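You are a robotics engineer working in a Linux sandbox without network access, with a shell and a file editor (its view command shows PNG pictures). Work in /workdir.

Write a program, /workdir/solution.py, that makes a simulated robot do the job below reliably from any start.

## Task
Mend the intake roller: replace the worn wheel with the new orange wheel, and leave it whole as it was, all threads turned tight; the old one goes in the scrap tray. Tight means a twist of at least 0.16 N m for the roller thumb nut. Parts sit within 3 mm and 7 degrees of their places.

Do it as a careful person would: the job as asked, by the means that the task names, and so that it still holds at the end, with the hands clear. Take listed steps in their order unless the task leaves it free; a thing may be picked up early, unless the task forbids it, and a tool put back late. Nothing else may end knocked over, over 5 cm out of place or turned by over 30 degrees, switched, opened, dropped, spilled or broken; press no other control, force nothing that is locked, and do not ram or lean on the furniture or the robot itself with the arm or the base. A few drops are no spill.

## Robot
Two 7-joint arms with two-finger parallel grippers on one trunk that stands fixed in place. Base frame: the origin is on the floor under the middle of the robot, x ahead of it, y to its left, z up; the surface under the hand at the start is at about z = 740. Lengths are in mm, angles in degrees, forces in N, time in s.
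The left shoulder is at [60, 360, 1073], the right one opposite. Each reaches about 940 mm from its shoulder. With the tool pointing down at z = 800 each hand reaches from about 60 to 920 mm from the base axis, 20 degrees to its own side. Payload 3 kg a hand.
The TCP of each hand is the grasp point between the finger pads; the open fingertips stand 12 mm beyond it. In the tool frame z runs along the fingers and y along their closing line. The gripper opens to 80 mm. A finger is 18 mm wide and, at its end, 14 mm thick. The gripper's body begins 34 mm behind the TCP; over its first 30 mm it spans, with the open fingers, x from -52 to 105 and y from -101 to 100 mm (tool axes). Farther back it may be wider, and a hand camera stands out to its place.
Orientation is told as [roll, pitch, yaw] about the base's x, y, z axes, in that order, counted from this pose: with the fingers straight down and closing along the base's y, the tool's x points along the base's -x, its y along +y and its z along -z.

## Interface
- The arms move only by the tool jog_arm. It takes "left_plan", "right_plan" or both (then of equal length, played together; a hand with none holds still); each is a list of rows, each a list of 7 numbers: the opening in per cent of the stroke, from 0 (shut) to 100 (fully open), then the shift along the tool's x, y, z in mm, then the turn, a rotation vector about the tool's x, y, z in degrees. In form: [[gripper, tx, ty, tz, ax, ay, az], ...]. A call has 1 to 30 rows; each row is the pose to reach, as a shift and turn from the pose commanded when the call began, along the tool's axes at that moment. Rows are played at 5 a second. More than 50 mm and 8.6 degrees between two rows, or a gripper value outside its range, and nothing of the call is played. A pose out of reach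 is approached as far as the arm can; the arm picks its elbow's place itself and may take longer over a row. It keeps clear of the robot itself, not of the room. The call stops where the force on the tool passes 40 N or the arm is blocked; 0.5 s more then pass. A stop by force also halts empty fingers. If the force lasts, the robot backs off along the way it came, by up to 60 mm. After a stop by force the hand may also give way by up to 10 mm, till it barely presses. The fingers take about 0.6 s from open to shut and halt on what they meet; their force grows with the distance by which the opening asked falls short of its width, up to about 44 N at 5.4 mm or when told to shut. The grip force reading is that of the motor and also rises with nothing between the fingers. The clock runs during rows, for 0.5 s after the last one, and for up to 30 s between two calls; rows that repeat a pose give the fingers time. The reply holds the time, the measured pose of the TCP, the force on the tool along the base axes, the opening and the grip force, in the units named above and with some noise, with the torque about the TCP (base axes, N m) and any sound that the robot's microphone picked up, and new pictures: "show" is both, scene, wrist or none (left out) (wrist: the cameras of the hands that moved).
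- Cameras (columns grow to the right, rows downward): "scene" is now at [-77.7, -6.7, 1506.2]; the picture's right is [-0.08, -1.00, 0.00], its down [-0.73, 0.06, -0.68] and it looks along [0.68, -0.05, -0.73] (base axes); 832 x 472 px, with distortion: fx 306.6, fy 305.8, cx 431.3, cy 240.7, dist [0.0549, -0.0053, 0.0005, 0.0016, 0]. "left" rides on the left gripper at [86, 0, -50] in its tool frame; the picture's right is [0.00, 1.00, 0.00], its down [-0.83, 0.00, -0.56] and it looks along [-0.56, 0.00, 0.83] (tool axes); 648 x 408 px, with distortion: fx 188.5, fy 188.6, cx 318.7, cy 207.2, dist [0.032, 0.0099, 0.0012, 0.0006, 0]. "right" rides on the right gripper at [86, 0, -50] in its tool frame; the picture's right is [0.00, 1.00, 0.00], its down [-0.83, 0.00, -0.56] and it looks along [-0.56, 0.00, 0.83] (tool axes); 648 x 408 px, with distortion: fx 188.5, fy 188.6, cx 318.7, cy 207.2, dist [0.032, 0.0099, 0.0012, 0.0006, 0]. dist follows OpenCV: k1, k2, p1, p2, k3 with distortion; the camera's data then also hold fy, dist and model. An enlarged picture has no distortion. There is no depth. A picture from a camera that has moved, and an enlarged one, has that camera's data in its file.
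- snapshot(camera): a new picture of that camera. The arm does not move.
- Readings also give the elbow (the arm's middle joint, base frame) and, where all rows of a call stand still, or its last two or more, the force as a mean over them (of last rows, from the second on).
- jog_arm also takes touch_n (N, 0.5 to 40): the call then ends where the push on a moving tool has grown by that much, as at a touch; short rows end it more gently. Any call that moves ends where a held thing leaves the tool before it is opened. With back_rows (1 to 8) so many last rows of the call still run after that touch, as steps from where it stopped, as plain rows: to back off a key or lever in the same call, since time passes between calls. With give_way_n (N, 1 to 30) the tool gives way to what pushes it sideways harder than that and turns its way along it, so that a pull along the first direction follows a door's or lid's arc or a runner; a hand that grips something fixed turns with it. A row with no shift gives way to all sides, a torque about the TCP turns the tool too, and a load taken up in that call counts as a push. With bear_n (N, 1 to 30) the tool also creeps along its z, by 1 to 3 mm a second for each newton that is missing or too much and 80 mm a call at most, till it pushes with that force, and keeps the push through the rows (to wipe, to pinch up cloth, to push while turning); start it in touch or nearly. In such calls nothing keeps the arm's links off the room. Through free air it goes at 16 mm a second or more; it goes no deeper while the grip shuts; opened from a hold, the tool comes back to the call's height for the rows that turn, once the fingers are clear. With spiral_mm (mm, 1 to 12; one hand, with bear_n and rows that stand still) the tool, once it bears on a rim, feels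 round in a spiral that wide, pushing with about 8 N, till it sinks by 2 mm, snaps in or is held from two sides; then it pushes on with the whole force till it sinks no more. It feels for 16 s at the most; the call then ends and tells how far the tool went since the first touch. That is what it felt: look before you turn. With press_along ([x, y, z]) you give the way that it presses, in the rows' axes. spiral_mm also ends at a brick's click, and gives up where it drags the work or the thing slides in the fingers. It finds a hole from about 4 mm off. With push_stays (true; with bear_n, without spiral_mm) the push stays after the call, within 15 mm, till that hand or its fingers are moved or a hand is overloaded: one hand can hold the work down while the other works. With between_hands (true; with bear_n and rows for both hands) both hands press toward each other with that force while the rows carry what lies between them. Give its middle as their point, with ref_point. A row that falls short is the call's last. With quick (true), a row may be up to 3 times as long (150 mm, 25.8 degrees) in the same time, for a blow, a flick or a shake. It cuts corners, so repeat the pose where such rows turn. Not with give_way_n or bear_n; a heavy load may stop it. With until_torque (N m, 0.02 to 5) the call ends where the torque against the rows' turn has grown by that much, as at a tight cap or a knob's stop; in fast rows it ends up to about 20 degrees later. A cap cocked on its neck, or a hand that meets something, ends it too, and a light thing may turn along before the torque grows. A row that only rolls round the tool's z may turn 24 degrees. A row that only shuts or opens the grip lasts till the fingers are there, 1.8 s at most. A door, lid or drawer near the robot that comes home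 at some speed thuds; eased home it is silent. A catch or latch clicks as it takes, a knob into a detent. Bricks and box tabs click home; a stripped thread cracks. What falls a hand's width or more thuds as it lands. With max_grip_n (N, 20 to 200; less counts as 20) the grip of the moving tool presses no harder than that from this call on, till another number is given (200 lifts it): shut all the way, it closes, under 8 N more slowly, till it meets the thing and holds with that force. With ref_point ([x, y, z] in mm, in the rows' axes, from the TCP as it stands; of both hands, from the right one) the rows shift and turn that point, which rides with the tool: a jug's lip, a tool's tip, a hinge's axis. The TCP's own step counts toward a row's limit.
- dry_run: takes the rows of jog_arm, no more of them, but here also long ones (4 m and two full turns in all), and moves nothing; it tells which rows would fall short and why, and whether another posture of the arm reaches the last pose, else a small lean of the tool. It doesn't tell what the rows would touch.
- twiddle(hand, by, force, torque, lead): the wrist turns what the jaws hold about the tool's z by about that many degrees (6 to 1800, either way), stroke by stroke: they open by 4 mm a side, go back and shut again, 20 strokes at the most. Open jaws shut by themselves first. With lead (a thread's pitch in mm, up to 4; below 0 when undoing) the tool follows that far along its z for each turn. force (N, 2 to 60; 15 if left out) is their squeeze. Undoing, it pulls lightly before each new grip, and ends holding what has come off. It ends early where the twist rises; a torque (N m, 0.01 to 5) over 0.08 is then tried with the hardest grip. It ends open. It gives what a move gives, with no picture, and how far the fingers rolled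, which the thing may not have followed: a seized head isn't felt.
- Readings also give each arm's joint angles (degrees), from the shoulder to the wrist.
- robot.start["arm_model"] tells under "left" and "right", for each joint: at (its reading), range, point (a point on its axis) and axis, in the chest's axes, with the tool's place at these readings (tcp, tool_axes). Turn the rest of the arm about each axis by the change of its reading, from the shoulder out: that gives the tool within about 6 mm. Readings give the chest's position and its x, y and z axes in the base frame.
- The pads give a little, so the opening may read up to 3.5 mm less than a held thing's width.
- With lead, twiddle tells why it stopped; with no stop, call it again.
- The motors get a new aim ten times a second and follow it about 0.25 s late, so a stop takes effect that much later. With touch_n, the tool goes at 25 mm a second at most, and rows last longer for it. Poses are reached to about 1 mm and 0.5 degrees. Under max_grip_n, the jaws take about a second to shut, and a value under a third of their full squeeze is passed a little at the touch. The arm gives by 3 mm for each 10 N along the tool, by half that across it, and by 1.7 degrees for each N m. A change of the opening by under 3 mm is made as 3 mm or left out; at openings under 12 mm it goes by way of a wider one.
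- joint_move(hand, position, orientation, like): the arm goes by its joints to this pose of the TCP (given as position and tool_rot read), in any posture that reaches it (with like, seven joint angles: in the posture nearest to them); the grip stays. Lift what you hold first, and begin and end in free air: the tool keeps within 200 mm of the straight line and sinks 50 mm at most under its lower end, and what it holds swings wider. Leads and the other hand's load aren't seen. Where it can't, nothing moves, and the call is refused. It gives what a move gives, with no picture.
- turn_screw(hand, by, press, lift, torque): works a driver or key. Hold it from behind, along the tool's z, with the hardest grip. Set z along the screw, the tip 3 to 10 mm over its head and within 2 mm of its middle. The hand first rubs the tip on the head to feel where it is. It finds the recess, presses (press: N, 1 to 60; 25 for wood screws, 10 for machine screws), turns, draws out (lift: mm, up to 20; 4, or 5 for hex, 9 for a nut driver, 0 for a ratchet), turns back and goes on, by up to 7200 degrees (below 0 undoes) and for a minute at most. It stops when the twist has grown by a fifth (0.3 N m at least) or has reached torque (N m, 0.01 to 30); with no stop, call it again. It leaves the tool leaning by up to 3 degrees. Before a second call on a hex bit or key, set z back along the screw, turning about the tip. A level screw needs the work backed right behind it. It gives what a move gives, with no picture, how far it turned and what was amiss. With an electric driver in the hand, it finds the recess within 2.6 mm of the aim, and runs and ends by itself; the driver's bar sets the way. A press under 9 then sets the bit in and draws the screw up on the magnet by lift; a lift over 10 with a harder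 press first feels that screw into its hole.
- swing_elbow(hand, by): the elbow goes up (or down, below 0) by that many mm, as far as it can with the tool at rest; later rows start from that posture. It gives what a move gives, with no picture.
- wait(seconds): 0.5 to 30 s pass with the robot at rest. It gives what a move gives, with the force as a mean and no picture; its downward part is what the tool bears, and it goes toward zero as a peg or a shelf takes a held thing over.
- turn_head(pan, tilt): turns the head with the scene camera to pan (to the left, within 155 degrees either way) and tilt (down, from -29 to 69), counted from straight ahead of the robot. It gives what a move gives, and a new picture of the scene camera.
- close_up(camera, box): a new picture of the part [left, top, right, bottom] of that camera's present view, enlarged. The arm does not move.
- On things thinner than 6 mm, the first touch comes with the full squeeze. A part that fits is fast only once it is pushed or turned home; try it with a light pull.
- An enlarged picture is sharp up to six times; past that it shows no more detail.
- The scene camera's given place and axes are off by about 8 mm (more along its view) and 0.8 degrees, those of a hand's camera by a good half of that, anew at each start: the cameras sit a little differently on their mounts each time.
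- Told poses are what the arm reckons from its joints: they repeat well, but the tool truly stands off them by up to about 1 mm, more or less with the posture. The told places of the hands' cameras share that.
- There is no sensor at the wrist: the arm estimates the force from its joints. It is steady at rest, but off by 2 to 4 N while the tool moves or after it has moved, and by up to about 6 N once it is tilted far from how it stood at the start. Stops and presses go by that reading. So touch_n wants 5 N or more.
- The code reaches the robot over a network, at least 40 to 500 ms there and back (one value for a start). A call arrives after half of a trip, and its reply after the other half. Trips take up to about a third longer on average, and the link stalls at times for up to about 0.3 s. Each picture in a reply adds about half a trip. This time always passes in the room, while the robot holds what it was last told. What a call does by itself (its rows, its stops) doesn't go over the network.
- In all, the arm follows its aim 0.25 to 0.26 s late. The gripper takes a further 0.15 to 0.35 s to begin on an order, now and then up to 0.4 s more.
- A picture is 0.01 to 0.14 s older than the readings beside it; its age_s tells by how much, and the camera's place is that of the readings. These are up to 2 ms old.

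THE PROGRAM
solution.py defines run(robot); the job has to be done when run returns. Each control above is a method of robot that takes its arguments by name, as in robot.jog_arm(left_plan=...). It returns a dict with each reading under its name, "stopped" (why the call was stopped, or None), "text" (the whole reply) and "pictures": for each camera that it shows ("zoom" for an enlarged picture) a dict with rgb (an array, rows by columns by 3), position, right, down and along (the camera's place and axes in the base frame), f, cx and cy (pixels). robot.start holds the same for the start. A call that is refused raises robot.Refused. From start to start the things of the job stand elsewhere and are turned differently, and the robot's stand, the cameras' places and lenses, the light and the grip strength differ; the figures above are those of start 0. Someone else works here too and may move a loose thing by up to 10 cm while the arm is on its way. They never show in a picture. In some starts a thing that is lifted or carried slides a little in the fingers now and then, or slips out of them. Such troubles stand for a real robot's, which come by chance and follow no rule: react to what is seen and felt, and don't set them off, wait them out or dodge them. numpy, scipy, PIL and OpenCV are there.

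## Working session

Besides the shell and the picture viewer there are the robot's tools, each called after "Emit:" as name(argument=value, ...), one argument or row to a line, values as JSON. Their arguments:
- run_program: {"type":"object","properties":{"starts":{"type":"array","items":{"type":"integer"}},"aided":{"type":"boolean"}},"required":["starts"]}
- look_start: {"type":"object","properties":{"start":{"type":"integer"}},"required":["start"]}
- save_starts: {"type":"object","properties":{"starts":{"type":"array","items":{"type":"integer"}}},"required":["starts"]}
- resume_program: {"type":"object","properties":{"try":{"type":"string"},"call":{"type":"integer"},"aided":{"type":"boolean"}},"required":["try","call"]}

Start 0 reads:
t: 0.0
left_position: [631.6, 215.7, 1227.0]
left_tool_rot: [0.0, 0.0, 0.0]
left_wrist_force: [0.0, 0.0, 0.0]
left_moment: [0.0, 0.0, 0.0]
left_opening: 80.0
left_gripper_force: 0.1
left_joint angles: [9.7, 5.6, 4.8, 88.6, -0.5, 85.8, 14.5]
left_elbow: [170.0, 334.0, 1380.1]
right_position: [621.9, -275.0, 1147.6]
right_tool_rot: [0.0, 0.0, 0.0]
right_wrist_force: [0.0, 0.0, 0.0]
right_moment: [0.0, 0.0, 0.0]
right_opening: 80.0
right_gripper_force: 0.0
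right_joint angles: [5.6, 1.2, 3.0, 105.7, 0.0, 73.1, 8.7]
right_elbow: [147.8, -347.1, 1387.0]
chest position: [-0.0, 0.2, 1073.0]
chest axes: [[1.0, 0.0004, 0.0], [-0.0004, 1.0, 0.0], [0.0, 0.0, 1.0]]
head pan, tilt: [-4.4, 47.3]
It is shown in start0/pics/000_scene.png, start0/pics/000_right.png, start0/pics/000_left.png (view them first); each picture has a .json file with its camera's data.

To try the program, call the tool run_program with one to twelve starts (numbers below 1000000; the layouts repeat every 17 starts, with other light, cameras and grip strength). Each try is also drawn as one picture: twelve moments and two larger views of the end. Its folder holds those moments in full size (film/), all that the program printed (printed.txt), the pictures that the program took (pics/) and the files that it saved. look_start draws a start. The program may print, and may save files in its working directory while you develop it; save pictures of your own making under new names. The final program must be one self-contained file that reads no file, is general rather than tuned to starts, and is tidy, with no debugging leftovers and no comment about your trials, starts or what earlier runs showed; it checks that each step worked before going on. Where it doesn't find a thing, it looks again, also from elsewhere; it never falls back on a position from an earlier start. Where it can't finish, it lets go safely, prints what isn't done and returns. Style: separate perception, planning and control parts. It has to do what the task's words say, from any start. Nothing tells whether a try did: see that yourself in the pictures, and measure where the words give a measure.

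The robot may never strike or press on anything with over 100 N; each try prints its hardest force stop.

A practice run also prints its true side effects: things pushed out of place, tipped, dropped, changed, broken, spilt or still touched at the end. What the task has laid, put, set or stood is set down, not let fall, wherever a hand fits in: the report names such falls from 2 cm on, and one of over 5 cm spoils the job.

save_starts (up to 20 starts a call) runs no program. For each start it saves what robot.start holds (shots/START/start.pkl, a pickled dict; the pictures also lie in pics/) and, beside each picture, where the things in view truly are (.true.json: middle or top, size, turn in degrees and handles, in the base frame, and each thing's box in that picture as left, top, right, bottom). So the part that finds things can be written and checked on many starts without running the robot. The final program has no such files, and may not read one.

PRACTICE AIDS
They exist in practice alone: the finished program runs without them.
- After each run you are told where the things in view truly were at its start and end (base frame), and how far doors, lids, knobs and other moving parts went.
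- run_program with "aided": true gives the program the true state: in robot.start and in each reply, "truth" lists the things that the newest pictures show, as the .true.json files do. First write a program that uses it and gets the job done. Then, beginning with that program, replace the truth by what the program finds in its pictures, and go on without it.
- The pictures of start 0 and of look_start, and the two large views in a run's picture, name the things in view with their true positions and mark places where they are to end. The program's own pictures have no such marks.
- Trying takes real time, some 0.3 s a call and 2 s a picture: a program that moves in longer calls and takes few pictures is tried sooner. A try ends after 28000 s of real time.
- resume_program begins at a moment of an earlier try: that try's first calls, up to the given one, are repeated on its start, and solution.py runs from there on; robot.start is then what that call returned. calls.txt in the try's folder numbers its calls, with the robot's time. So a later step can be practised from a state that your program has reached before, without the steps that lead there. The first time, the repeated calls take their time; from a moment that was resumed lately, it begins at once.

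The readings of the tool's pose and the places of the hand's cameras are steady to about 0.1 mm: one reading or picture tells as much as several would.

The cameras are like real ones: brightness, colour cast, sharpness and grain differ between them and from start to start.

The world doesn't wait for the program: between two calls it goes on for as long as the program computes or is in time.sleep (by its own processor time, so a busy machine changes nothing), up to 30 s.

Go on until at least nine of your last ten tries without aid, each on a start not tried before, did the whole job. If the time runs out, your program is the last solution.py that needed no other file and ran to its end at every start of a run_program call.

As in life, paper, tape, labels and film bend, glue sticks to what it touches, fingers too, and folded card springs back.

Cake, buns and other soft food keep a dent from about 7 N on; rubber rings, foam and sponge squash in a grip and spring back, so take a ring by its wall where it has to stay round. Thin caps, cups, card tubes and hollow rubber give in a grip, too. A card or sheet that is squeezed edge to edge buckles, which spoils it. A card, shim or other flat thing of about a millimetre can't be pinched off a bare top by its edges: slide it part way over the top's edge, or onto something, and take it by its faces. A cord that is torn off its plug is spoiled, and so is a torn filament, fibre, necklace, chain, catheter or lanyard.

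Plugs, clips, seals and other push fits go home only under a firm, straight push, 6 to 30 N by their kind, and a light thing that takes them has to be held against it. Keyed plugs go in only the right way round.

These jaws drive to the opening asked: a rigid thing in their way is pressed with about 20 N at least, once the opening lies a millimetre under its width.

```bash
cd /workdir; ls -laR . | head -50; cat start0/pics/*.json; nproc; free -g; python3 -V
```

```text
.:
total 16
drwxr-xr-x  4 agent agent 4096 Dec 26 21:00 .
drwxr-xr-x 22 root  root  4096 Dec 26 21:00 ..
drwxr-xr-x  2 agent agent 4096 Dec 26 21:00 pics
drwxr-xr-x  3 agent agent 4096 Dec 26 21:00 start0

./pics:
total 8
drwxr-xr-x 2 agent agent 4096 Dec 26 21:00 .
drwxr-xr-x 4 agent agent 4096 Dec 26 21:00 ..

./start0:
total 12
drwxr-xr-x 3 agent agent 4096 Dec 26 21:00 .
drwxr-xr-x 4 agent agent 4096 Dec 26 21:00 ..
drwxr-xr-x 2 agent agent 4096 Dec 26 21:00 pics

./start0/pics:
total 1380
drwxr-xr-x 2 agent agent   4096 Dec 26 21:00 .
drwxr-xr-x 3 agent agent   4096 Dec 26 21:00 ..
-rw-r--r-- 1 agent agent    269 Jan  1  1970 000_left.json
-rw-r--r-- 1 agent agent 427074 Jan  1  1970 000_left.png
-rw-r--r-- 1 agent agent    270 Jan  1  1970 000_right.json
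-rw-r--r-- 1 agent agent 405626 Jan  1  1970 000_right.png
-rw-r--r-- 1 agent agent    273 Jan  1  1970 000_scene.json
-rw-r--r-- 1 agent agent 549946 Jan  1  1970 000_scene.png
{"position": [544.7, 215.5, 1277.0], "right": [0.0003, 1.0, 0.0009], "down": [0.8268, -0.0007, 0.5626], "along": [0.5626, 0.0006, -0.8268], "f": 188.5, "cx": 318.7, "cy": 207.2, "fy": 188.6, "dist": [0.032, 0.0099, 0.0012, 0.0006, 0], "model": "radial", "age_s": 0.036}{"position": [535.4, -275.6, 1198.2], "right": [0.0009, 1.0, 0.0014], "down": [0.8269, -0.0015, 0.5624], "along": [0.5624, 0.0006, -0.8269], "f": 188.5, "cx": 318.7, "cy": 207.2, "fy": 188.6, "dist": [0.032, 0.0099, 0.0012, 0.0006, 0], "model": "radial", "age_s": 0.026}{"position": [-77.7, -6.7, 1506.2], "right": [-0.0763, -0.9971, 0.0], "down": [-0.7324, 0.056, -0.6785], "along": [0.6766, -0.0517, -0.7346], "f": 306.6, "cx": 431.3, "cy": 240.7, "fy": 305.8, "dist": [0.0549, -0.0053, 0.0005, 0.0016, 0], "model": "radial", "age_s": 0.054}2
               total        used        free      shared  buff/cache   available
Mem:               3           0           3           0           0           3
Swap:              0           0           0
Python 3.13.15
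```

View /workdir/start0/pics/000_scene.png

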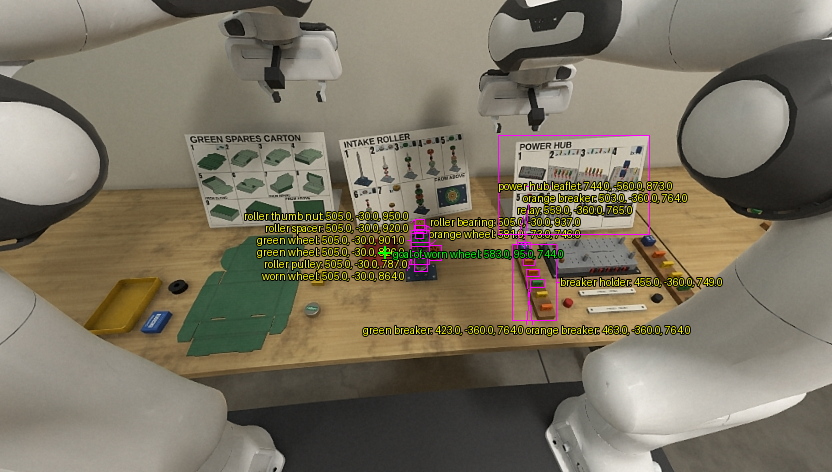

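View /workdir/start0/pics/000_right.png

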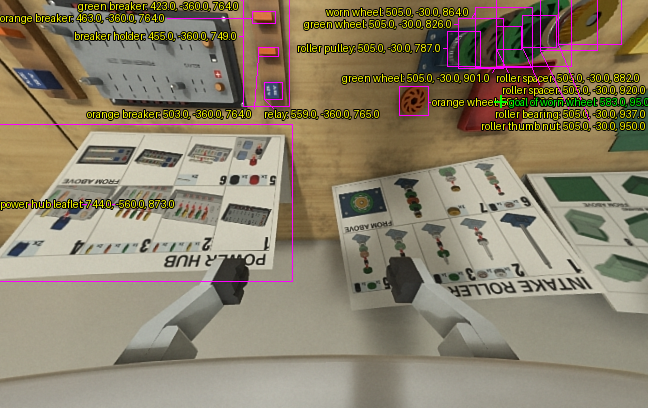

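View /workdir/start0/pics/000_left.png

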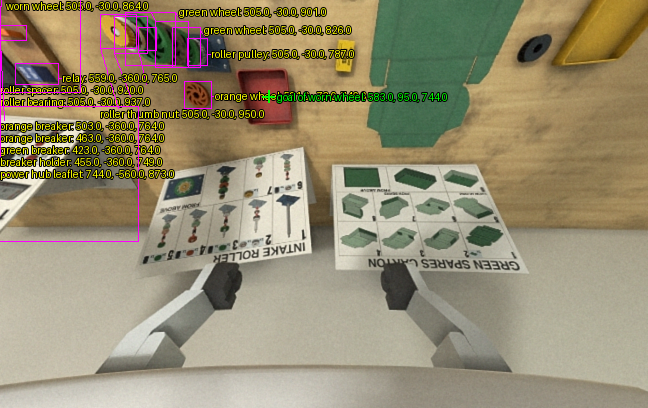

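Emit:
save_starts(
  starts=[0,1,2,3,4,5,6,7,8,9,10,11,12,13,14,15,16],
)

```text
shots/0: start.pkl, pics/000_scene.true.json, pics/000_right.true.json, pics/000_left.true.json
shots/1: start.pkl, pics/000_scene.true.json, pics/000_right.true.json, pics/000_left.true.json
shots/2: start.pkl, pics/000_scene.true.json, pics/000_right.true.json, pics/000_left.true.json
shots/3: start.pkl, pics/000_scene.true.json, pics/000_right.true.json, pics/000_left.true.json
shots/4: start.pkl, pics/000_scene.true.json, pics/000_right.true.json, pics/000_left.true.json
shots/5: start.pkl, pics/000_scene.true.json, pics/000_right.true.json, pics/000_left.true.json
shots/6: start.pkl, pics/000_scene.true.json, pics/000_right.true.json, pics/000_left.true.json
shots/7: start.pkl, pics/000_scene.true.json, pics/000_right.true.json, pics/000_left.true.json
shots/8: start.pkl, pics/000_scene.true.json, pics/000_right.true.json, pics/000_left.true.json
shots/9: start.pkl, pics/000_scene.true.json, pics/000_right.true.json, pics/000_left.true.json
shots/10: start.pkl, pics/000_scene.true.json, pics/000_right.true.json, pics/000_left.true.json
shots/11: start.pkl, pics/000_scene.true.json, pics/000_right.true.json, pics/000_left.true.json
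shots/12: start.pkl, pics/000_scene.true.json, pics/000_right.true.json, pics/000_left.true.json
shots/13: start.pkl, pics/000_scene.true.json, pics/000_right.true.json, pics/000_left.true.json
shots/14: start.pkl, pics/000_scene.true.json, pics/000_right.true.json, pics/000_left.true.json
shots/15: start.pkl, pics/000_scene.true.json, pics/000_right.true.json, pics/000_left.true.json
shots/16: start.pkl, pics/000_scene.true.json, pics/000_right.true.json, pics/000_left.true.json
```

Emit:
look_start(
  start=1,
)

```text
t: 0.0
left_position: [474.1, 296.7, 1148.9]
left_tool_rot: [0.0, 0.0, 0.0]
left_wrist_force: [0.0, 0.0, 0.0]
left_moment: [0.0, 0.0, 0.0]
left_opening: 80.1
left_gripper_force: 0.0
left_joint angles: [6.9, -25.2, 1.6, 132.9, 0.7, 72.3, 8.1]
left_elbow: [0.1, 365.0, 1394.1]
right_position: [651.8, -174.0, 1157.4]
right_tool_rot: [0.0, 0.1, -0.1]
right_wrist_force: [0.0, 0.0, 0.0]
right_moment: [0.0, 0.0, 0.0]
right_opening: 80.1
right_gripper_force: 0.0
right_joint angles: [12.4, 10.8, 5.6, 91.9, -1.0, 77.5, 18.2]
right_elbow: [194.9, -322.1, 1368.1]
chest position: [-0.2, -0.1, 1073.1]
chest axes: [[1.0, 0.0, 0.0], [0.0, 1.0, 0.0], [0.0, 0.0, 1.0]]
head pan, tilt: [8.3, 48.4]
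pictures: runs/002_start1/pics/000_scene.png, runs/002_start1/pics/000_right.png, runs/002_start1/pics/000_left.png
```

```bash
cd /workdir; ls -R shots/0; cat shots/0/pics/000_scene.true.json; echo; python3 -c "
import pickle
s=pickle.load(open('shots/0/start.pkl','rb'))
for k,v in s.items():
    if k=='pictures':
        for c,p in v.items(): print(c,{a:(b if a!='rgb' else b.shape) for a,b in p.items()})
    else: print(k,repr(v))
"
```

```text
shots/0:
pics
start.pkl

shots/0/pics:
000_left.json
000_left.png
000_left.true.json
000_right.json
000_right.png
000_right.true.json
000_scene.json
000_scene.png
000_scene.true.json
{"time_s": 0.0, "things": [{"name": "roller pulley", "centre": [505.0, -30.0, 787.0], "size": [39.0, 39.0, 16.0], "yaw": -90.0, "tilt": 0, "foot_top_z": [779.0, 795.0], "box": [414, 258, 427, 271]}, {"name": "green wheel", "centre": [505.0, -30.0, 826.0], "size": [51.0, 51.0, 13.0], "yaw": -90.0, "tilt": 0, "foot_top_z": [820.0, 832.0], "box": [411, 251, 429, 264]}, {"name": "orange wheel", "centre": [581.0, -73.0, 746.0], "size": [51.0, 51.0, 13.0], "yaw": -171.0, "tilt": 0, "foot_top_z": [740.0, 753.0], "box": [429, 245, 441, 260]}, {"name": "roller spacer", "centre": [505.0, -30.0, 882.0], "size": [21.0, 21.0, 25.0], "yaw": -90.0, "tilt": 0, "foot_top_z": [870.0, 895.0]}, {"name": "green wheel", "centre": [505.0, -30.0, 901.0], "size": [51.0, 51.0, 13.0], "yaw": -90.0, "tilt": 0, "foot_top_z": [895.0, 907.0], "box": [411, 230, 429, 246]}, {"name": "roller spacer", "centre": [505.0, -30.0, 920.0], "size": [21.0, 21.0, 25.0], "yaw": -90.0, "tilt": 0, "foot_top_z": [907.0, 932.0], "box": [415, 232, 423, 238]}, {"name": "roller bearing", "centre": [505.0, -30.0, 937.0], "size": [32.0, 32.0, 9.0], "yaw": -90.0, "tilt": 0, "foot_top_z": [932.0, 941.0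], "box": [414, 225, 426, 233]}, {"name": "roller thumb nut", "centre": [505.0, -30.0, 950.0], "size": [26.0, 26.0, 14.0], "yaw": -90.0, "tilt": 0, "foot_top_z": [943.0, 957.0], "box": [415, 219, 424, 229]}, {"name": "worn wheel", "centre": [505.0, -30.0, 864.0], "size": [51.0, 51.0, 13.0], "yaw": -90.0, "tilt": 0, "foot_top_z": [857.0, 870.0], "box": [411, 242, 429, 255]}, {"name": "rol scrap", "top": [583.0, 95.0, 744.0], "size": [104.0, 104.0], "yaw": -88.0}, {"name": "relay", "centre": [559.0, -360.0, 765.0], "size": [26.0, 26.0, 37.0], "yaw": 0.0, "tilt": 0, "foot_top_z": [747.0, 784.0], "box": [517, 242, 530, 253]}, {"name": "orange breaker", "centre": [503.0, -360.0, 764.0], "size": [9.0, 29.0, 34.0], "yaw": 0.0, "tilt": 0, "foot_top_z": [747.0, 781.0], "box": [523, 258, 534, 265]}, {"name": "orange breaker", "centre": [463.0, -360.0, 764.0], "size": [9.0, 29.0, 34.0], "yaw": 0.0, "tilt": 0, "foot_top_z": [747.0, 781.0], "box": [526, 269, 539, 276]}, {"name": "green breaker", "centre": [423.0, -360.0, 764.0], "size": [9.0, 29.0, 34.0], "yaw": 0.0, "tilt": 0, "foot_top_z": [747.0, 781.0], "box": [530, 279, 544, 287]}, {"name": "breaker holder", "centre": [455.0, -360.0, 749.0], "size": [264.0, 48.0, 19.0], "yaw": 0.0, "tilt": 0, "foot_top_z": [740.0, 759.0], "box": [512, 244, 556, 320]}, {"name": "power hub leaflet", "centre": [744.0, -560.0, 873.0], "size": [420.0, 193.0, 265.0], "yaw": -90.0, "tilt": 0, "foot_top_z": [740.0, 1005.0], "box": [498, 135, 649, 234]}]}
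stopped None
text 't: 0.0\nleft_position: [631.6, 215.7, 1227.0]\nleft_tool_rot: [0.0, 0.0, 0.0]\nleft_wrist_force: [0.0, 0.0, 0.0]\nleft_moment: [0.0, 0.0, 0.0]\nleft_opening: 80.0\nleft_gripper_force: 0.1\nleft_joint angles: [9.7, 5.6, 4.8, 88.6, -0.5, 85.8, 14.5]\nleft_elbow: [170.0, 334.0, 1380.1]\nright_position: [621.9, -275.0, 1147.6]\nright_tool_rot: [0.0, 0.0, 0.0]\nright_wrist_force: [0.0, 0.0, 0.0]\nright_moment: [0.0, 0.0, 0.0]\nright_opening: 80.0\nright_gripper_force: 0.0\nright_joint angles: [5.6, 1.2, 3.0, 105.7, 0.0, 73.1, 8.7]\nright_elbow: [147.8, -347.1, 1387.0]\nchest position: [-0.0, 0.2, 1073.0]\nchest axes: [[1.0, 0.0004, 0.0], [-0.0004, 1.0, 0.0], [0.0, 0.0, 1.0]]\nhead pan, tilt: [-4.4, 47.3]'
t 0.0
left_position [631.6, 215.7, 1227.0]
left_tool_rot [0.0, 0.0, 0.0]
left_wrist_force [0.0, 0.0, 0.0]
left_moment [0.0, 0.0, 0.0]
left_opening 80.0
left_gripper_force 0.1
left_joint angles [9.7, 5.6, 4.8, 88.6, -0.5, 85.8, 14.5]
left_elbow [170.0, 334.0, 1380.1]
right_position [621.9, -275.0, 1147.6]
right_tool_rot [0.0, 0.0, 0.0]
right_wrist_force [0.0, 0.0, 0.0]
right_moment [0.0, 0.0, 0.0]
right_opening 80.0
right_gripper_force 0.0
right_joint angles [5.6, 1.2, 3.0, 105.7, 0.0, 73.1, 8.7]
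right_elbow [147.8, -347.1, 1387.0]
chest position [-0.0, 0.2, 1073.0]
chest axes [[1.0, 0.0004, 0.0], [-0.0004, 1.0, 0.0], [0.0, 0.0, 1.0]]
head pan, tilt [-4.4, 47.3]
scene {'position': array([ -77.7,   -6.7, 1506.2]), 'right': array([-0.0763, -0.9971,  0.    ]), 'down': array([-0.7324,  0.056 , -0.6785]), 'along': array([ 0.6766, -0.0517, -0.7346]), 'f': 306.6, 'cx': 431.3, 'cy': 240.7, 'fy': 305.8, 'dist': array([ 0.0549, -0.0053,  0.0005,  0.0016,  0.    ]), 'model': 'radial', 'age_s': 0.054, 'rgb': (472, 832, 3)}
right {'position': array([ 535.4, -275.6, 1198.2]), 'right': array([9.0e-04, 1.0e+00, 1.4e-03]), 'down': array([ 0.8269, -0.0015,  0.5624]), 'along': array([ 5.624e-01,  6.000e-04, -8.269e-01]), 'f': 188.5, 'cx': 318.7, 'cy': 207.2, 'fy': 188.6, 'dist': array([0.032 , 0.0099, 0.0012, 0.0006, 0.    ]), 'model': 'radial', 'age_s': 0.026, 'rgb': (408, 648, 3)}
left {'position': array([ 544.7,  215.5, 1277. ]), 'right': array([3.e-04, 1.e+00, 9.e-04]), 'down': array([ 8.268e-01, -7.000e-04,  5.626e-01]), 'along': array([ 5.626e-01,  6.000e-04, -8.268e-01]), 'f': 188.5, 'cx': 318.7, 'cy': 207.2, 'fy': 188.6, 'dist': array([0.032 , 0.0099, 0.0012, 0.0006, 0.    ]), 'model': 'radial', 'age_s': 0.036, 'rgb': (408, 648, 3)}
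arm_model {'left': {'at': [9.65, 5.56, 4.83, 88.63, -0.49, 85.83, 14.48], 'range': [[-164.0, 164.0], [-99.0, 99.0], [-164.0, 164.0], [6.0, 174.0], [-164.0, 164.0], [-33.0, 179.0], [-209.0, 119.0]], 'point': [[60.0, 360.0, 0.0], [60.0, 360.0, 0.0], [90.2, 354.9, 314.5], [169.7, 334.3, 306.5], [546.5, 237.6, 360.9], [546.5, 237.6, 360.9], [631.7, 215.6, 253.9]], 'axis': [[0.0, 0.0, -1.0], [0.1677, 0.9858, 0.0], [-0.0956, 0.0163, -0.9953], [0.2498, 0.9683, -0.0082], [-0.9656, 0.2497, 0.0727], [0.2504, 0.9681, 0.0004], [-0.0001, -0.0004, 1.0]], 'slides': [False, False, False, False, False, False, False], 'tcp': [631.7, 215.6, 153.9], 'tool_axes': [[-1.0, 0.0004, -0.0001], [0.0004, 1.0, 0.0004], [0.0001, 0.0004, -1.0]]}, 'right': {'at': [5.58, 1.19, 3.02, 105.72, -0.02, 73.12, 8.65], 'range': [[-164.0, 164.0], [-99.0, 99.0], [-164.0, 164.0], [6.0, 174.0], [-164.0, 164.0], [-33.0, 179.0], [-209.0, 119.0]], 'point': [[60.0, -360.0, 0.0], [60.0, -360.0, 0.0], [66.5, -359.4, 315.9], [148.1, -347.0, 314.2], [535.1, -288.4, 281.5], [535.1, -288.4, 281.5], [622.0, -275.2, 174.5]], 'axis': [[0.0, 0.0, 1.0], [-0.0973, 0.9953, 0.0], [0.0206, 0.002, 0.9998], [-0.1496, 0.9887, 0.0011], [0.946, 0.1434, -0.2908], [-0.1497, 0.9887, 0.0007], [-0.0005, 0.0007, -1.0]], 'slides': [False, False, False, False, False, False, False], 'tcp': [622.0, -275.1, 74.5], 'tool_axes': [[-1.0, 0.0008, 0.0005], [0.0008, 1.0, 0.0007], [-0.0005, 0.0007, -1.0]]}}
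```

View /workdir/runs/002_start1/pics/000_scene.png

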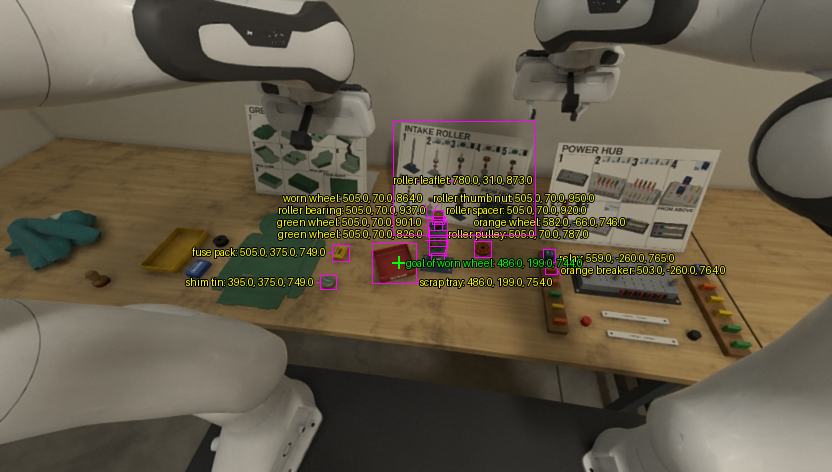

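```bash
cd /workdir; cat > tools_list.py <<'E'
import json,pickle,glob
for s in range(17):
    seen={}
    for c in ['scene','left','right']:
        for t in json.load(open(f'shots/{s}/pics/000_{c}.true.json'))['things']:
            p=t.get('centre',t.get('top'))
            seen[(t['name'],tuple(p))]=t
    st=pickle.load(open(f'shots/{s}/start.pkl','rb'))
    print('== start',s,st['left_position'],st['right_position'],st['head pan, tilt'],st['chest position'])
    for (n,p),t in sorted(seen.items(),key=lambda k:(k[0][1][2])):
        if any(w in n for w in ['breaker','relay','power']): continue
        print('   ',n,p,t['size'],t['yaw'],t.get('foot_top_z'))
E
python3 tools_list.py
```

```text
== start 0 [631.6, 215.7, 1227.0] [621.9, -275.0, 1147.6] [-4.4, 47.3] [-0.0, 0.2, 1073.0]
    rol scrap (583.0, 95.0, 744.0) [104.0, 104.0] -88.0 None
    orange wheel (581.0, -73.0, 746.0) [51.0, 51.0, 13.0] -171.0 [740.0, 753.0]
    roller pulley (505.0, -30.0, 787.0) [39.0, 39.0, 16.0] -90.0 [779.0, 795.0]
    green wheel (505.0, -30.0, 826.0) [51.0, 51.0, 13.0] -90.0 [820.0, 832.0]
    worn wheel (505.0, -30.0, 864.0) [51.0, 51.0, 13.0] -90.0 [857.0, 870.0]
    roller spacer (505.0, -30.0, 882.0) [21.0, 21.0, 25.0] -90.0 [870.0, 895.0]
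    green wheel (505.0, -30.0, 901.0) [51.0, 51.0, 13.0] -90.0 [895.0, 907.0]
    roller spacer (505.0, -30.0, 920.0) [21.0, 21.0, 25.0] -90.0 [907.0, 932.0]
    roller bearing (505.0, -30.0, 937.0) [32.0, 32.0, 9.0] -90.0 [932.0, 941.0]
    roller thumb nut (505.0, -30.0, 950.0) [26.0, 26.0, 14.0] -90.0 [943.0, 957.0]
== start 1 [474.1, 296.7, 1148.9] [651.8, -174.0, 1157.4] [8.3, 48.4] [-0.2, -0.1, 1073.1]
    rol scrap (486.0, 199.0, 744.0) [104.0, 104.0] -65.0 None
    orange wheel (582.0, -66.0, 746.0) [51.0, 51.0, 13.0] -29.0 [740.0, 753.0]
    fuse pack (505.0, 375.0, 749.0) [50.0, 34.0, 18.0] -4.0 [740.0, 758.0]
    shim tin (395.0, 375.0, 749.0) [40.0, 40.0, 18.0] -102.0 [740.0, 758.0]
    scrap tray (486.0, 199.0, 754.0) [110.0, 110.0, 28.0] -65.0 [740.0, 768.0]
    roller pulley (505.0, 70.0, 787.0) [39.0, 39.0, 16.0] -90.0 [779.0, 795.0]
    green wheel (505.0, 70.0, 826.0) [51.0, 51.0, 13.0] -90.0 [820.0, 832.0]
    worn wheel (505.0, 70.0, 864.0) [51.0, 51.0, 13.0] -90.0 [857.0, 870.0]
    roller leaflet (780.0, 31.0, 873.0) [420.0, 193.0, 265.0] -98.0 [740.0, 1005.0]
    roller spacer (505.0, 70.0, 882.0) [21.0, 21.0, 25.0] -90.0 [870.0, 895.0]
    green wheel (505.0, 70.0, 901.0) [51.0, 51.0, 13.0] -90.0 [895.0, 907.0]
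    roller spacer (505.0, 70.0, 920.0) [21.0, 21.0, 25.0] -90.0 [907.0, 932.0]
    roller bearing (505.0, 70.0, 937.0) [32.0, 32.0, 9.0] -90.0 [932.0, 941.0]
    roller thumb nut (505.0, 70.0, 950.0) [26.0, 26.0, 14.0] -90.0 [943.0, 957.0]
== start 2 [532.4, 26.1, 1246.0] [423.0, -344.7, 1190.0] [-22.0, 43.1] [0.1, 0.0, 1073.2]
    rol scrap (793.0, -280.0, 744.0) [104.0, 104.0] 92.0 None
    orange wheel (597.0, -240.0, 746.0) [51.0, 51.0, 13.0] -46.0 [740.0, 753.0]
    roller pulley (705.0, -230.0, 787.0) [39.0, 39.0, 16.0] -90.0 [779.0, 795.0]
    roller spacer (705.0, -230.0, 807.0) [21.0, 21.0, 25.0] -90.0 [795.0, 820.0]
    green wheel (705.0, -230.0, 826.0) [51.0, 51.0, 13.0] -90.0 [820.0, 832.0]
    roller spacer (705.0, -230.0, 845.0) [21.0, 21.0, 25.0] -90.0 [832.0, 857.0]
    worn wheel (705.0, -230.0, 864.0) [51.0, 51.0, 13.0] -90.0 [857.0, 870.0]
    roller spacer (705.0, -230.0, 882.0) [21.0, 21.0, 25.0] -90.0 [870.0, 895.0]
    green wheel (705.0, -230.0, 901.0) [51.0, 51.0, 13.0] -90.0 [895.0, 907.0]
    roller spacer (705.0, -230.0, 920.0) [21.0, 21.0, 25.0] -90.0 [907.0, 932.0]
    roller bearing (705.0, -230.0, 937.0) [32.0, 32.0, 9.0] -90.0 [932.0, 941.0]
    roller thumb nut (705.0, -230.0, 950.0) [26.0, 26.0, 14.0] -90.0 [943.0, 957.0]
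== start 3 [560.3, 110.1, 1243.5] [482.5, -322.2, 1227.6] [-6.5, 42.3] [0.4, -0.0, 1073.1]
    rol scrap (626.0, 61.0, 744.0) [104.0, 104.0] -97.0 None
    orange wheel (679.0, -308.0, 746.0) [51.0, 51.0, 13.0] -87.0 [740.0, 753.0]
    roller pulley (655.0, -130.0, 787.0) [39.0, 39.0, 16.0] -90.0 [779.0, 795.0]
    roller spacer (655.0, -130.0, 807.0) [21.0, 21.0, 25.0] -90.0 [795.0, 820.0]
    green wheel (655.0, -130.0, 826.0) [51.0, 51.0, 13.0] -90.0 [820.0, 832.0]
    roller spacer (655.0, -130.0, 845.0) [21.0, 21.0, 25.0] -90.0 [832.0, 857.0]
    worn wheel (655.0, -130.0, 864.0) [51.0, 51.0, 13.0] -90.0 [857.0, 870.0]
    roller spacer (655.0, -130.0, 882.0) [21.0, 21.0, 25.0] -90.0 [870.0, 895.0]
    green wheel (655.0, -130.0, 901.0) [51.0, 51.0, 13.0] -90.0 [895.0, 907.0]
    roller spacer (655.0, -130.0, 920.0) [21.0, 21.0, 25.0] -90.0 [907.0, 932.0]
    roller bearing (655.0, -130.0, 937.0) [32.0, 32.0, 9.0] -90.0 [932.0, 941.0]
    roller thumb nut (655.0, -130.0, 950.0) [26.0, 26.0, 14.0] -90.0 [943.0, 957.0]
== start 4 [557.5, 221.2, 1151.2] [533.4, -293.0, 1209.7] [-0.6, 41.1] [0.1, -0.0, 1072.9]Traceback (most recent call last):
  File "/workdir/tools_list.py", line 12, in <module>
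    print('   ',n,p,t['size'],t['yaw'],t.get('foot_top_z'))
                    ~^^^^^^^^
KeyError: 'size'
```

```bash
cd /workdir; mkdir -p view; python3 -c "
import pickle,numpy as np
from PIL import Image
ims=[]
for s in range(17):
    st=pickle.load(open(f'shots/{s}/start.pkl','rb'))
    ims.append(st['pictures']['scene']['rgb'][100:370,150:700])
ims.append(ims[0]*0)
for k in range(2):
    g=ims[k*9:k*9+9]
    Image.fromarray(np.vstack([np.hstack(g[i*3:i*3+3]) for i in range(3)])).save(f'view/all{k}.png')
"
```

```text
(no output)
```

View /workdir/view/all0.png

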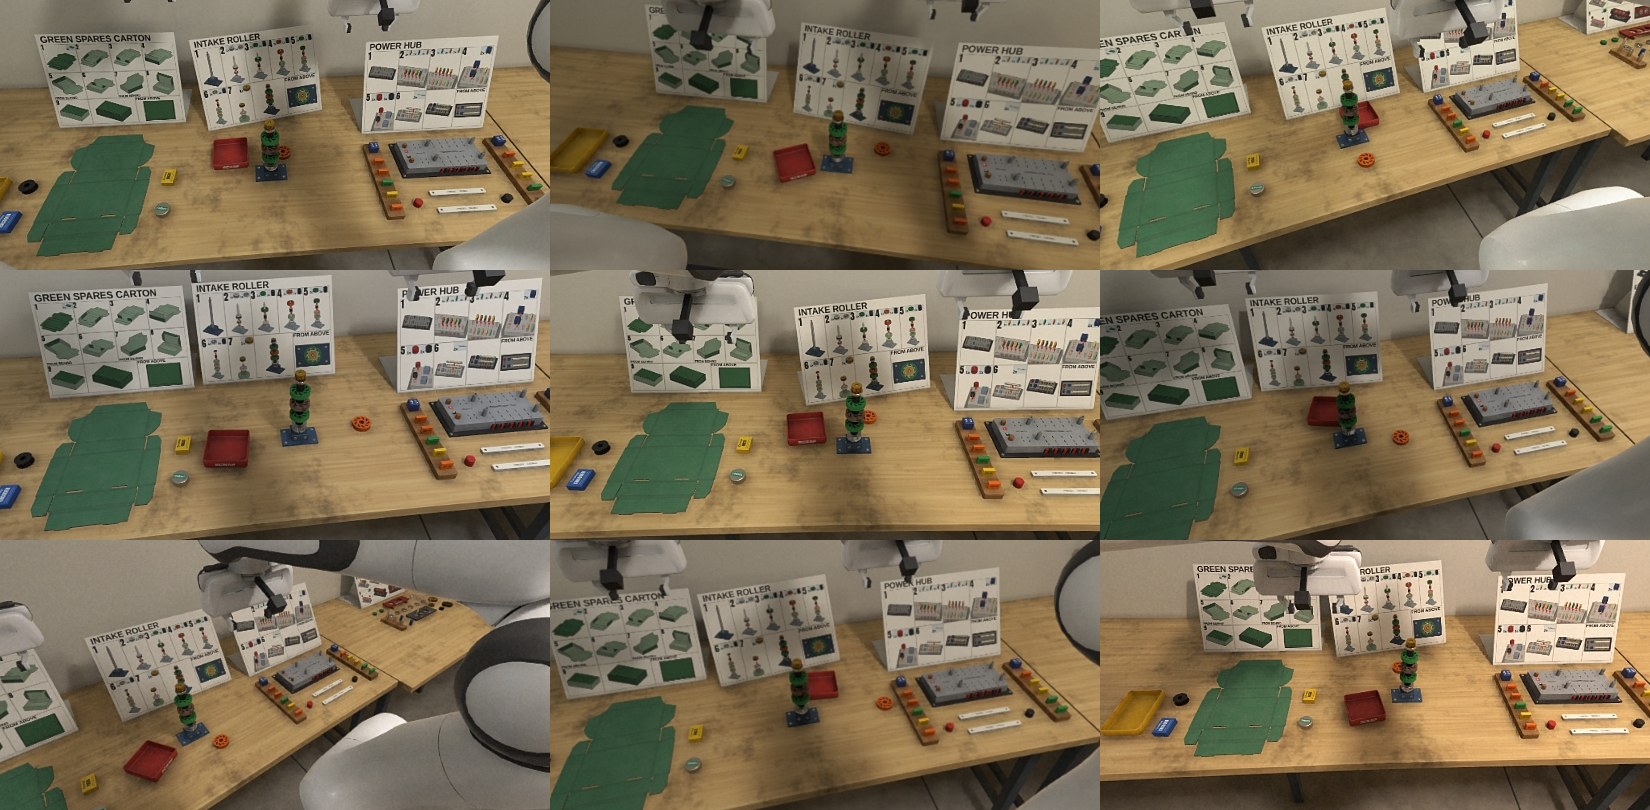

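View /workdir/view/all1.png

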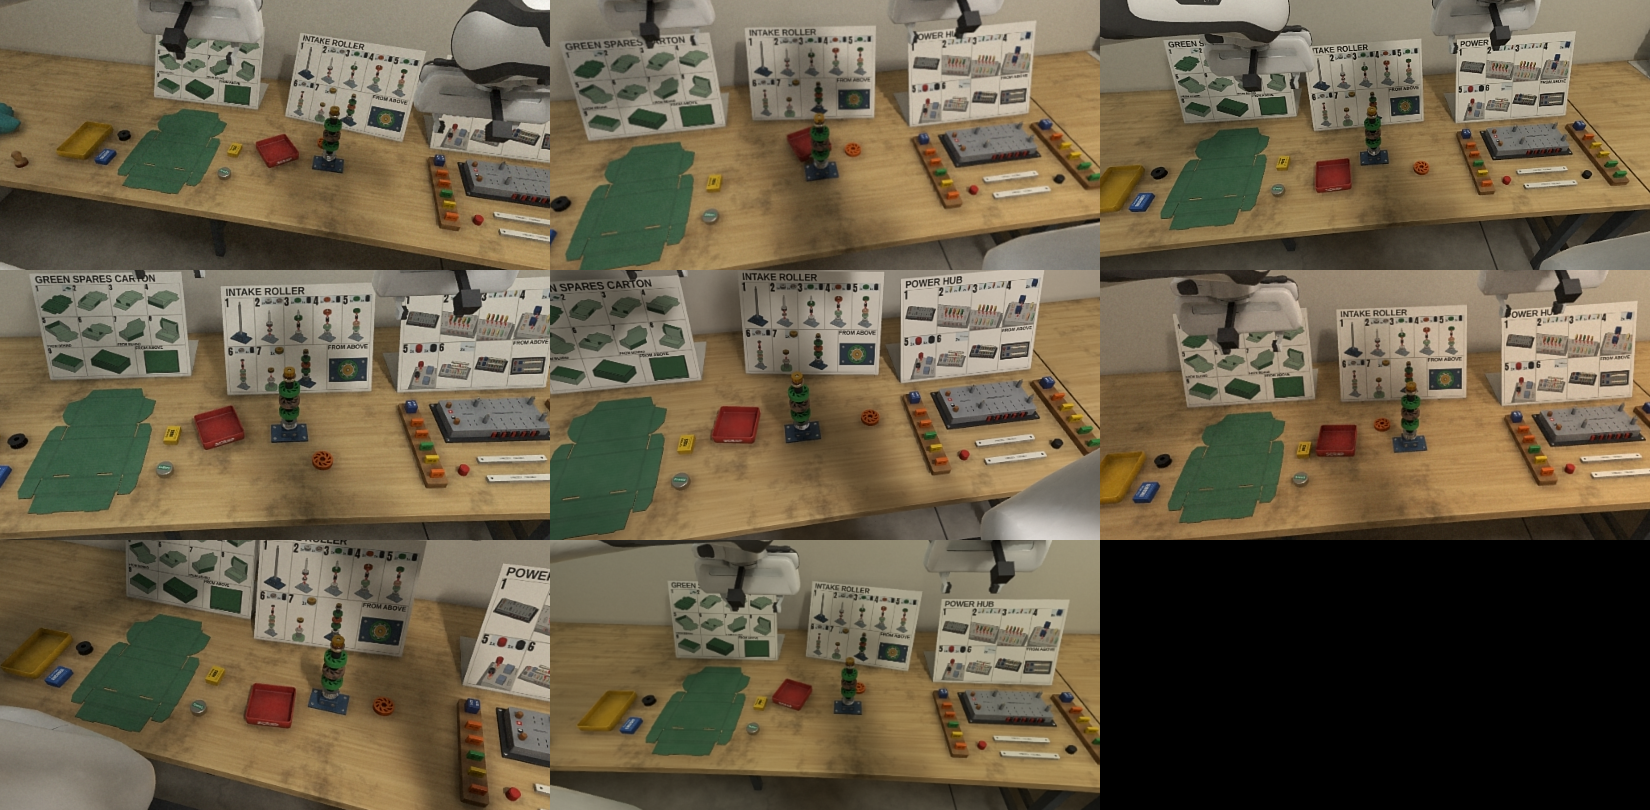

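```bash
cd /workdir; cat > tools_list.py <<'E'
import json,pickle,glob
for s in range(17):
    seen={}
    for c in ['scene','left','right']:
        for t in json.load(open(f'shots/{s}/pics/000_{c}.true.json'))['things']:
            p=t.get('centre',t.get('top'))
            if p is None: print(t); continue
            seen[(t['name'],tuple(p))]=t
    st=pickle.load(open(f'shots/{s}/start.pkl','rb'))
    print('== start',s,st['left_position'],st['right_position'],st['head pan, tilt'],st['chest position'])
    out=[]
    for (n,p),t in sorted(seen.items(),key=lambda k:(k[0][1][2])):
        if any(w in n for w in ['breaker','relay','power','spacer','green','pulley','bearing','tray']): continue
        out.append(f"{n} {[int(x) for x in p]} {t.get('yaw')}"+(f" {t.get('size')}" if n not in ('rol scrap','orange wheel','worn wheel','roller thumb nut','fuse pack','shim tin','roller leaflet') else ''))
    print('    ','; '.join(out))
E
python3 tools_list.py
```

```text
== start 0 [631.6, 215.7, 1227.0] [621.9, -275.0, 1147.6] [-4.4, 47.3] [-0.0, 0.2, 1073.0]
     rol scrap [583, 95, 744] -88.0; orange wheel [581, -73, 746] -171.0; worn wheel [505, -30, 864] -90.0; roller thumb nut [505, -30, 950] -90.0
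== start 1 [474.1, 296.7, 1148.9] [651.8, -174.0, 1157.4] [8.3, 48.4] [-0.2, -0.1, 1073.1]
     rol scrap [486, 199, 744] -65.0; orange wheel [582, -66, 746] -29.0; fuse pack [505, 375, 749] -4.0; shim tin [395, 375, 749] -102.0; worn wheel [505, 70, 864] -90.0; roller leaflet [780, 31, 873] -98.0; roller thumb nut [505, 70, 950] -90.0
== start 2 [532.4, 26.1, 1246.0] [423.0, -344.7, 1190.0] [-22.0, 43.1] [0.1, 0.0, 1073.2]
     rol scrap [793, -280, 744] 92.0; orange wheel [597, -240, 746] -46.0; worn wheel [705, -230, 864] -90.0; roller thumb nut [705, -230, 950] -90.0
== start 3 [560.3, 110.1, 1243.5] [482.5, -322.2, 1227.6] [-6.5, 42.3] [0.4, -0.0, 1073.1]
     rol scrap [626, 61, 744] -97.0; orange wheel [679, -308, 746] -87.0; worn wheel [655, -130, 864] -90.0; roller thumb nut [655, -130, 950] -90.0
== start 4 [557.5, 221.2, 1151.2] [533.4, -293.0, 1209.7] [-0.6, 41.1] [0.1, -0.0, 1072.9]
     rol scrap [715, 55, 744] -85.0; orange wheel [768, -131, 746] 113.0; shim tin [545, 225, 749] -102.0; fuse pack [655, 225, 749] -4.0; worn wheel [655, -80, 864] -90.0; roller thumb nut [655, -80, 950] -90.0
== start 5 [589.1, 124.3, 1211.4] [551.0, -298.8, 1151.7] [-13.0, 46.3] [0.0, 0.0, 1073.0]
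     rol scrap [673, -29, 744] -17.0; orange wheel [519, -229, 746] -177.0; worn wheel [555, -80, 864] -90.0; roller thumb nut [555, -80, 950] -90.0
== start 6 [615.6, 96.8, 1149.0] [401.2, -362.7, 1218.0] [-37.6, 39.7] [-0.0, -0.0, 1073.0]
     rol scrap [573, -86, 744] -56.0; orange wheel [515, -289, 746] -83.0; fuse pack [605, 75, 749] -4.0; shim tin [495, 75, 749] -102.0; worn wheel [605, -230, 864] -90.0; roller thumb nut [605, -230, 950] -90.0
== start 7 [630.0, 213.6, 1201.8] [593.3, -286.6, 1187.5] [-12.8, 41.0] [0.1, -0.1, 1073.0]
     rol scrap [773, -157, 744] 174.0; orange wheel [651, -338, 746] 96.0; worn wheel [655, -80, 864] -90.0; roller thumb nut [655, -80, 950] -90.0
== start 8 [564.3, 103.4, 1145.5] [571.8, -342.1, 1186.5] [-2.4, 41.3] [-0.1, 0.2, 1073.0]
     rol scrap [645, 5, 744] -78.0; orange wheel [841, -120, 746] 159.0; shim tin [595, 175, 749] -102.0; fuse pack [705, 175, 749] -4.0; worn wheel [705, -130, 864] -90.0; roller thumb nut [705, -130, 950] -90.0
== start 9 [456.6, 246.9, 1241.2] [475.3, -212.8, 1136.4] [11.3, 39.7] [-0.0, -0.0, 1073.0]
     rol scrap [775, 189, 744] -54.0; orange wheel [852, 39, 746] -89.0; red terminal cap [615, -385, 750] -90.0 [22.0, 22.0, 20.0]; worn wheel [755, 20, 864] -90.0; roller thumb nut [755, 20, 950] -90.0
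== start 10 [632.7, 223.5, 1147.1] [479.2, -302.9, 1196.0] [-9.4, 44.2] [0.1, -0.1, 1073.0]
     rol scrap [667, -57, 744] -71.0; orange wheel [622, -190, 746] -151.0; fuse pack [555, 225, 749] -4.0; worn wheel [555, -80, 864] -90.0; roller thumb nut [555, -80, 950] -90.0
== start 11 [490.9, 187.5, 1137.7] [504.0, -254.6, 1193.2] [-5.2, 45.8] [0.0, -0.2, 1072.8]
     rol scrap [533, 106, 744] -88.0; orange wheel [542, -182, 746] 154.0; shim tin [495, 275, 749] -102.0; fuse pack [605, 275, 749] -4.0; worn wheel [605, -30, 864] -90.0; roller thumb nut [605, -30, 950] -90.0
== start 12 [519.7, 164.8, 1235.6] [476.3, -251.4, 1175.2] [-2.1, 45.2] [0.1, -0.1, 1072.9]
     rol scrap [625, 156, 744] -70.0; orange wheel [508, -107, 746] -29.0; worn wheel [605, -30, 864] -90.0; roller thumb nut [605, -30, 950] -90.0
== start 13 [617.4, 215.9, 1162.8] [573.2, -228.3, 1242.8] [-8.8, 49.4] [0.2, 0.1, 1072.9]
     rol scrap [549, 145, 744] -100.0; orange wheel [524, -225, 746] -149.0; fuse pack [505, 275, 749] -4.0; worn wheel [505, -30, 864] -90.0; roller thumb nut [505, -30, 950] -90.0
== start 14 [557.6, 195.3, 1173.0] [532.5, -311.6, 1227.7] [-3.9, 39.8] [0.2, -0.0, 1072.9]
     rol scrap [730, 80, 744] -96.0; orange wheel [794, -57, 746] 80.0; shim tin [595, 175, 749] -102.0; fuse pack [705, 175, 749] -4.0; worn wheel [705, -130, 864] -90.0; roller thumb nut [705, -130, 950] -90.0
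== start 15 [448.6, 323.5, 1191.9] [657.5, -93.7, 1137.2] [15.2, 50.0] [0.1, 0.1, 1073.0]
     rol scrap [447, 203, 744] -83.0; orange wheel [523, -63, 746] -145.0; shim tin [395, 375, 749] -102.0; fuse pack [505, 375, 749] -4.0; worn wheel [505, 70, 864] -90.0; roller leaflet [788, 122, 873] -85.0; roller thumb nut [505, 70, 950] -90.0
== start 16 [493.4, 187.3, 1191.0] [490.4, -255.7, 1242.9] [3.0, 43.2] [0.1, -0.0, 1072.9]
     rol scrap [650, 169, 744] -110.0; orange wheel [699, -69, 746] 175.0; worn wheel [605, -30, 864] -90.0; roller thumb nut [605, -30, 950] -90.0
```

```bash
cd /workdir; cat > solution.py <<'E'
import numpy as np, pickle
def run(robot):
    print(dir(robot))
    s=robot.start
    print([ (t['name'],t.get('centre',t.get('top'))) for t in s['truth']] if isinstance(s['truth'],list) else s['truth'])
    r=robot.close_up(camera='scene',box=[335,120,475,225]); print(r['text']); print({k:v for k,v in r['pictures']['zoom'].items() if k!='rgb'}, r['pictures']['zoom']['rgb'].shape)
    r=robot.close_up(camera='scene',box=[365,210,465,290]); print(r['text'])
    r=robot.close_up(camera='right',box=[330,150,620,310])
    r=robot.close_up(camera='left',box=[90,0,300,130])
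E
```

```text
(no output)
```

Emit:
run_program(
  starts=[0],
  aided=true,
)

```text
start 0: the program ran to its end; ended at 1 s after 4 calls; force stops 0; side effects: none; picture: runs/003_start0/film.png
truly, at the start (base frame, mm): roller pulley middle [505.0, -30.0, 787.0], turned -90.0 degrees; green wheel middle [505.0, -30.0, 826.0], turned -90.0 degrees; orange wheel middle [581.0, -73.0, 746.0], turned -171.0 degrees; roller spacer middle [505.0, -30.0, 882.0], turned -90.0 degrees; green wheel middle [505.0, -30.0, 901.0], turned -90.0 degrees; roller spacer middle [505.0, -30.0, 920.0], turned -90.0 degrees; roller bearing middle [505.0, -30.0, 937.0], turned -90.0 degrees; roller thumb nut middle [505.0, -30.0, 950.0], turned -90.0 degrees; worn wheel middle [505.0, -30.0, 864.0], turned -90.0 degrees; rol scrap top [583.0, 95.0, 744.0], turned -88.0 degrees; relay middle [559.0, -360.0, 765.0], turned 0.0 degrees; orange breaker middle [503.0, -360.0, 764.0], turned 0.0 degrees; orange breaker middle [463.0, -360.0, 764.0], turned 0.0 degrees; green breaker middle [423.0, -360.0, 764.0], turned 0.0 degrees; breaker holder middle [455.0, -360.0, 749.0], turned 0.0 degrees; power hub leaflet middle [744.0, -560.0, 873.0], turned -90.0 degrees
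truly, at the end (base frame, mm): roller pulley middle [505.0, -30.0, 787.0], turned -90.0 degrees; roller spacer middle [505.0, -30.0, 807.0], turned -90.0 degrees; green wheel middle [505.0, -30.0, 826.0], turned -90.0 degrees; roller spacer middle [505.0, -30.0, 845.0], turned -90.0 degrees; orange wheel middle [581.0, -73.0, 746.0], turned -171.0 degrees; roller spacer middle [505.0, -30.0, 882.0], turned -90.0 degrees; green wheel middle [505.0, -30.0, 901.0], turned -90.0 degrees; roller spacer middle [505.0, -30.0, 920.0], turned -90.0 degrees; roller bearing middle [505.0, -30.0, 937.0], turned -90.0 degrees; roller thumb nut middle [505.0, -30.0, 950.0], turned -90.0 degrees; worn wheel middle [505.0, -30.0, 864.0], turned -90.0 degrees; rol scrap top [583.0, 95.0, 744.0], turned -88.0 degrees; relay middle [559.0, -360.0, 765.0], turned 0.0 degrees; orange breaker middle [503.0, -360.0, 764.0], turned 0.0 degrees; orange breaker middle [463.0, -360.0, 764.0], turned 0.0 degrees; green breaker middle [423.0, -360.0, 764.0], turned 0.0 degrees
['Refused', '__class__', '__delattr__', '__dict__', '__dir__', '__doc__', '__eq__', '__firstlineno__', '__format__', '__ge__', '__getattr__', '__getattribute__', '__getstate__', '__gt__', '__hash__', '__init__', '__init_subclass__', '__le__', '__lt__', '__module__', '__ne__', '__new__', '__reduce__', '__reduce_ex__', '__repr__', '__setattr__', '__sizeof__', '__static_attributes__', '__str__', '__subclasshook__', '__weakref__', '_answer', '_n', 'start']
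[('roller pulley', [505.0, -30.0, 787.0]), ('green wheel', [505.0, -30.0, 826.0]), ('orange wheel', [581.0, -73.0, 746.0]), ('roller spacer', [505.0, -30.0, 882.0]), ('green wheel', [505.0, -30.0, 901.0]), ('roller spacer', [505.0, -30.0, 920.0]), ('roller bearing', [505.0, -30.0, 937.0]), ('roller thumb nut', [505.0, -30.0, 950.0]), ('worn wheel', [505.0, -30.0, 864.0]), ('rol scrap', [583.0, 95.0, 744.0]), ('relay', [559.0, -360.0, 765.0]), ('orange breaker', [503.0, -360.0, 764.0]), ('orange breaker', [463.0, -360.0, 764.0]), ('green breaker', [423.0, -360.0, 764.0]), ('breaker holder', [455.0, -360.0, 749.0]), ('power hub leaflet', [744.0, -560.0, 873.0])]
4.54 times; it has an f, cx and cy of its own
{'position': array([ -77.7,   -6.6, 1506.2]), 'right': array([-0.0767, -0.9971,  0.    ]), 'down': array([-0.7324,  0.0563, -0.6785]), 'along': array([ 0.6765, -0.052 , -0.7346]), 'f': 1391.0, 'cx': 534.5, 'cy': 544.8, 'age_s': 0.031} (474, 832, 3)
5.91 times; it has an f, cx and cy of its own
```

```bash
cd /workdir; ls -R runs/003_start0; cat runs/003_start0/calls.txt
```

```text
runs/003_start0:
calls.txt
film
film.png
pics
printed.txt
solution.py

runs/003_start0/film:
00_0s.png
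01_0s.png
02_0s.png
03_0s.png
04_0s.png
05_0s.png
06_1s.png
07_1s.png
08_1s.png
09_1s.png
10_1s.png
11_1s.png

runs/003_start0/pics:
000_left.json
000_left.png
000_right.json
000_right.png
000_scene.json
000_scene.png
001_zoom.json
001_zoom.png
002_zoom.json
002_zoom.png
003_zoom.json
003_zoom.png
004_zoom.json
004_zoom.png
1 0.1 s close_up
2 0.3 s close_up
3 0.6 s close_up
4 0.8 s close_up
```

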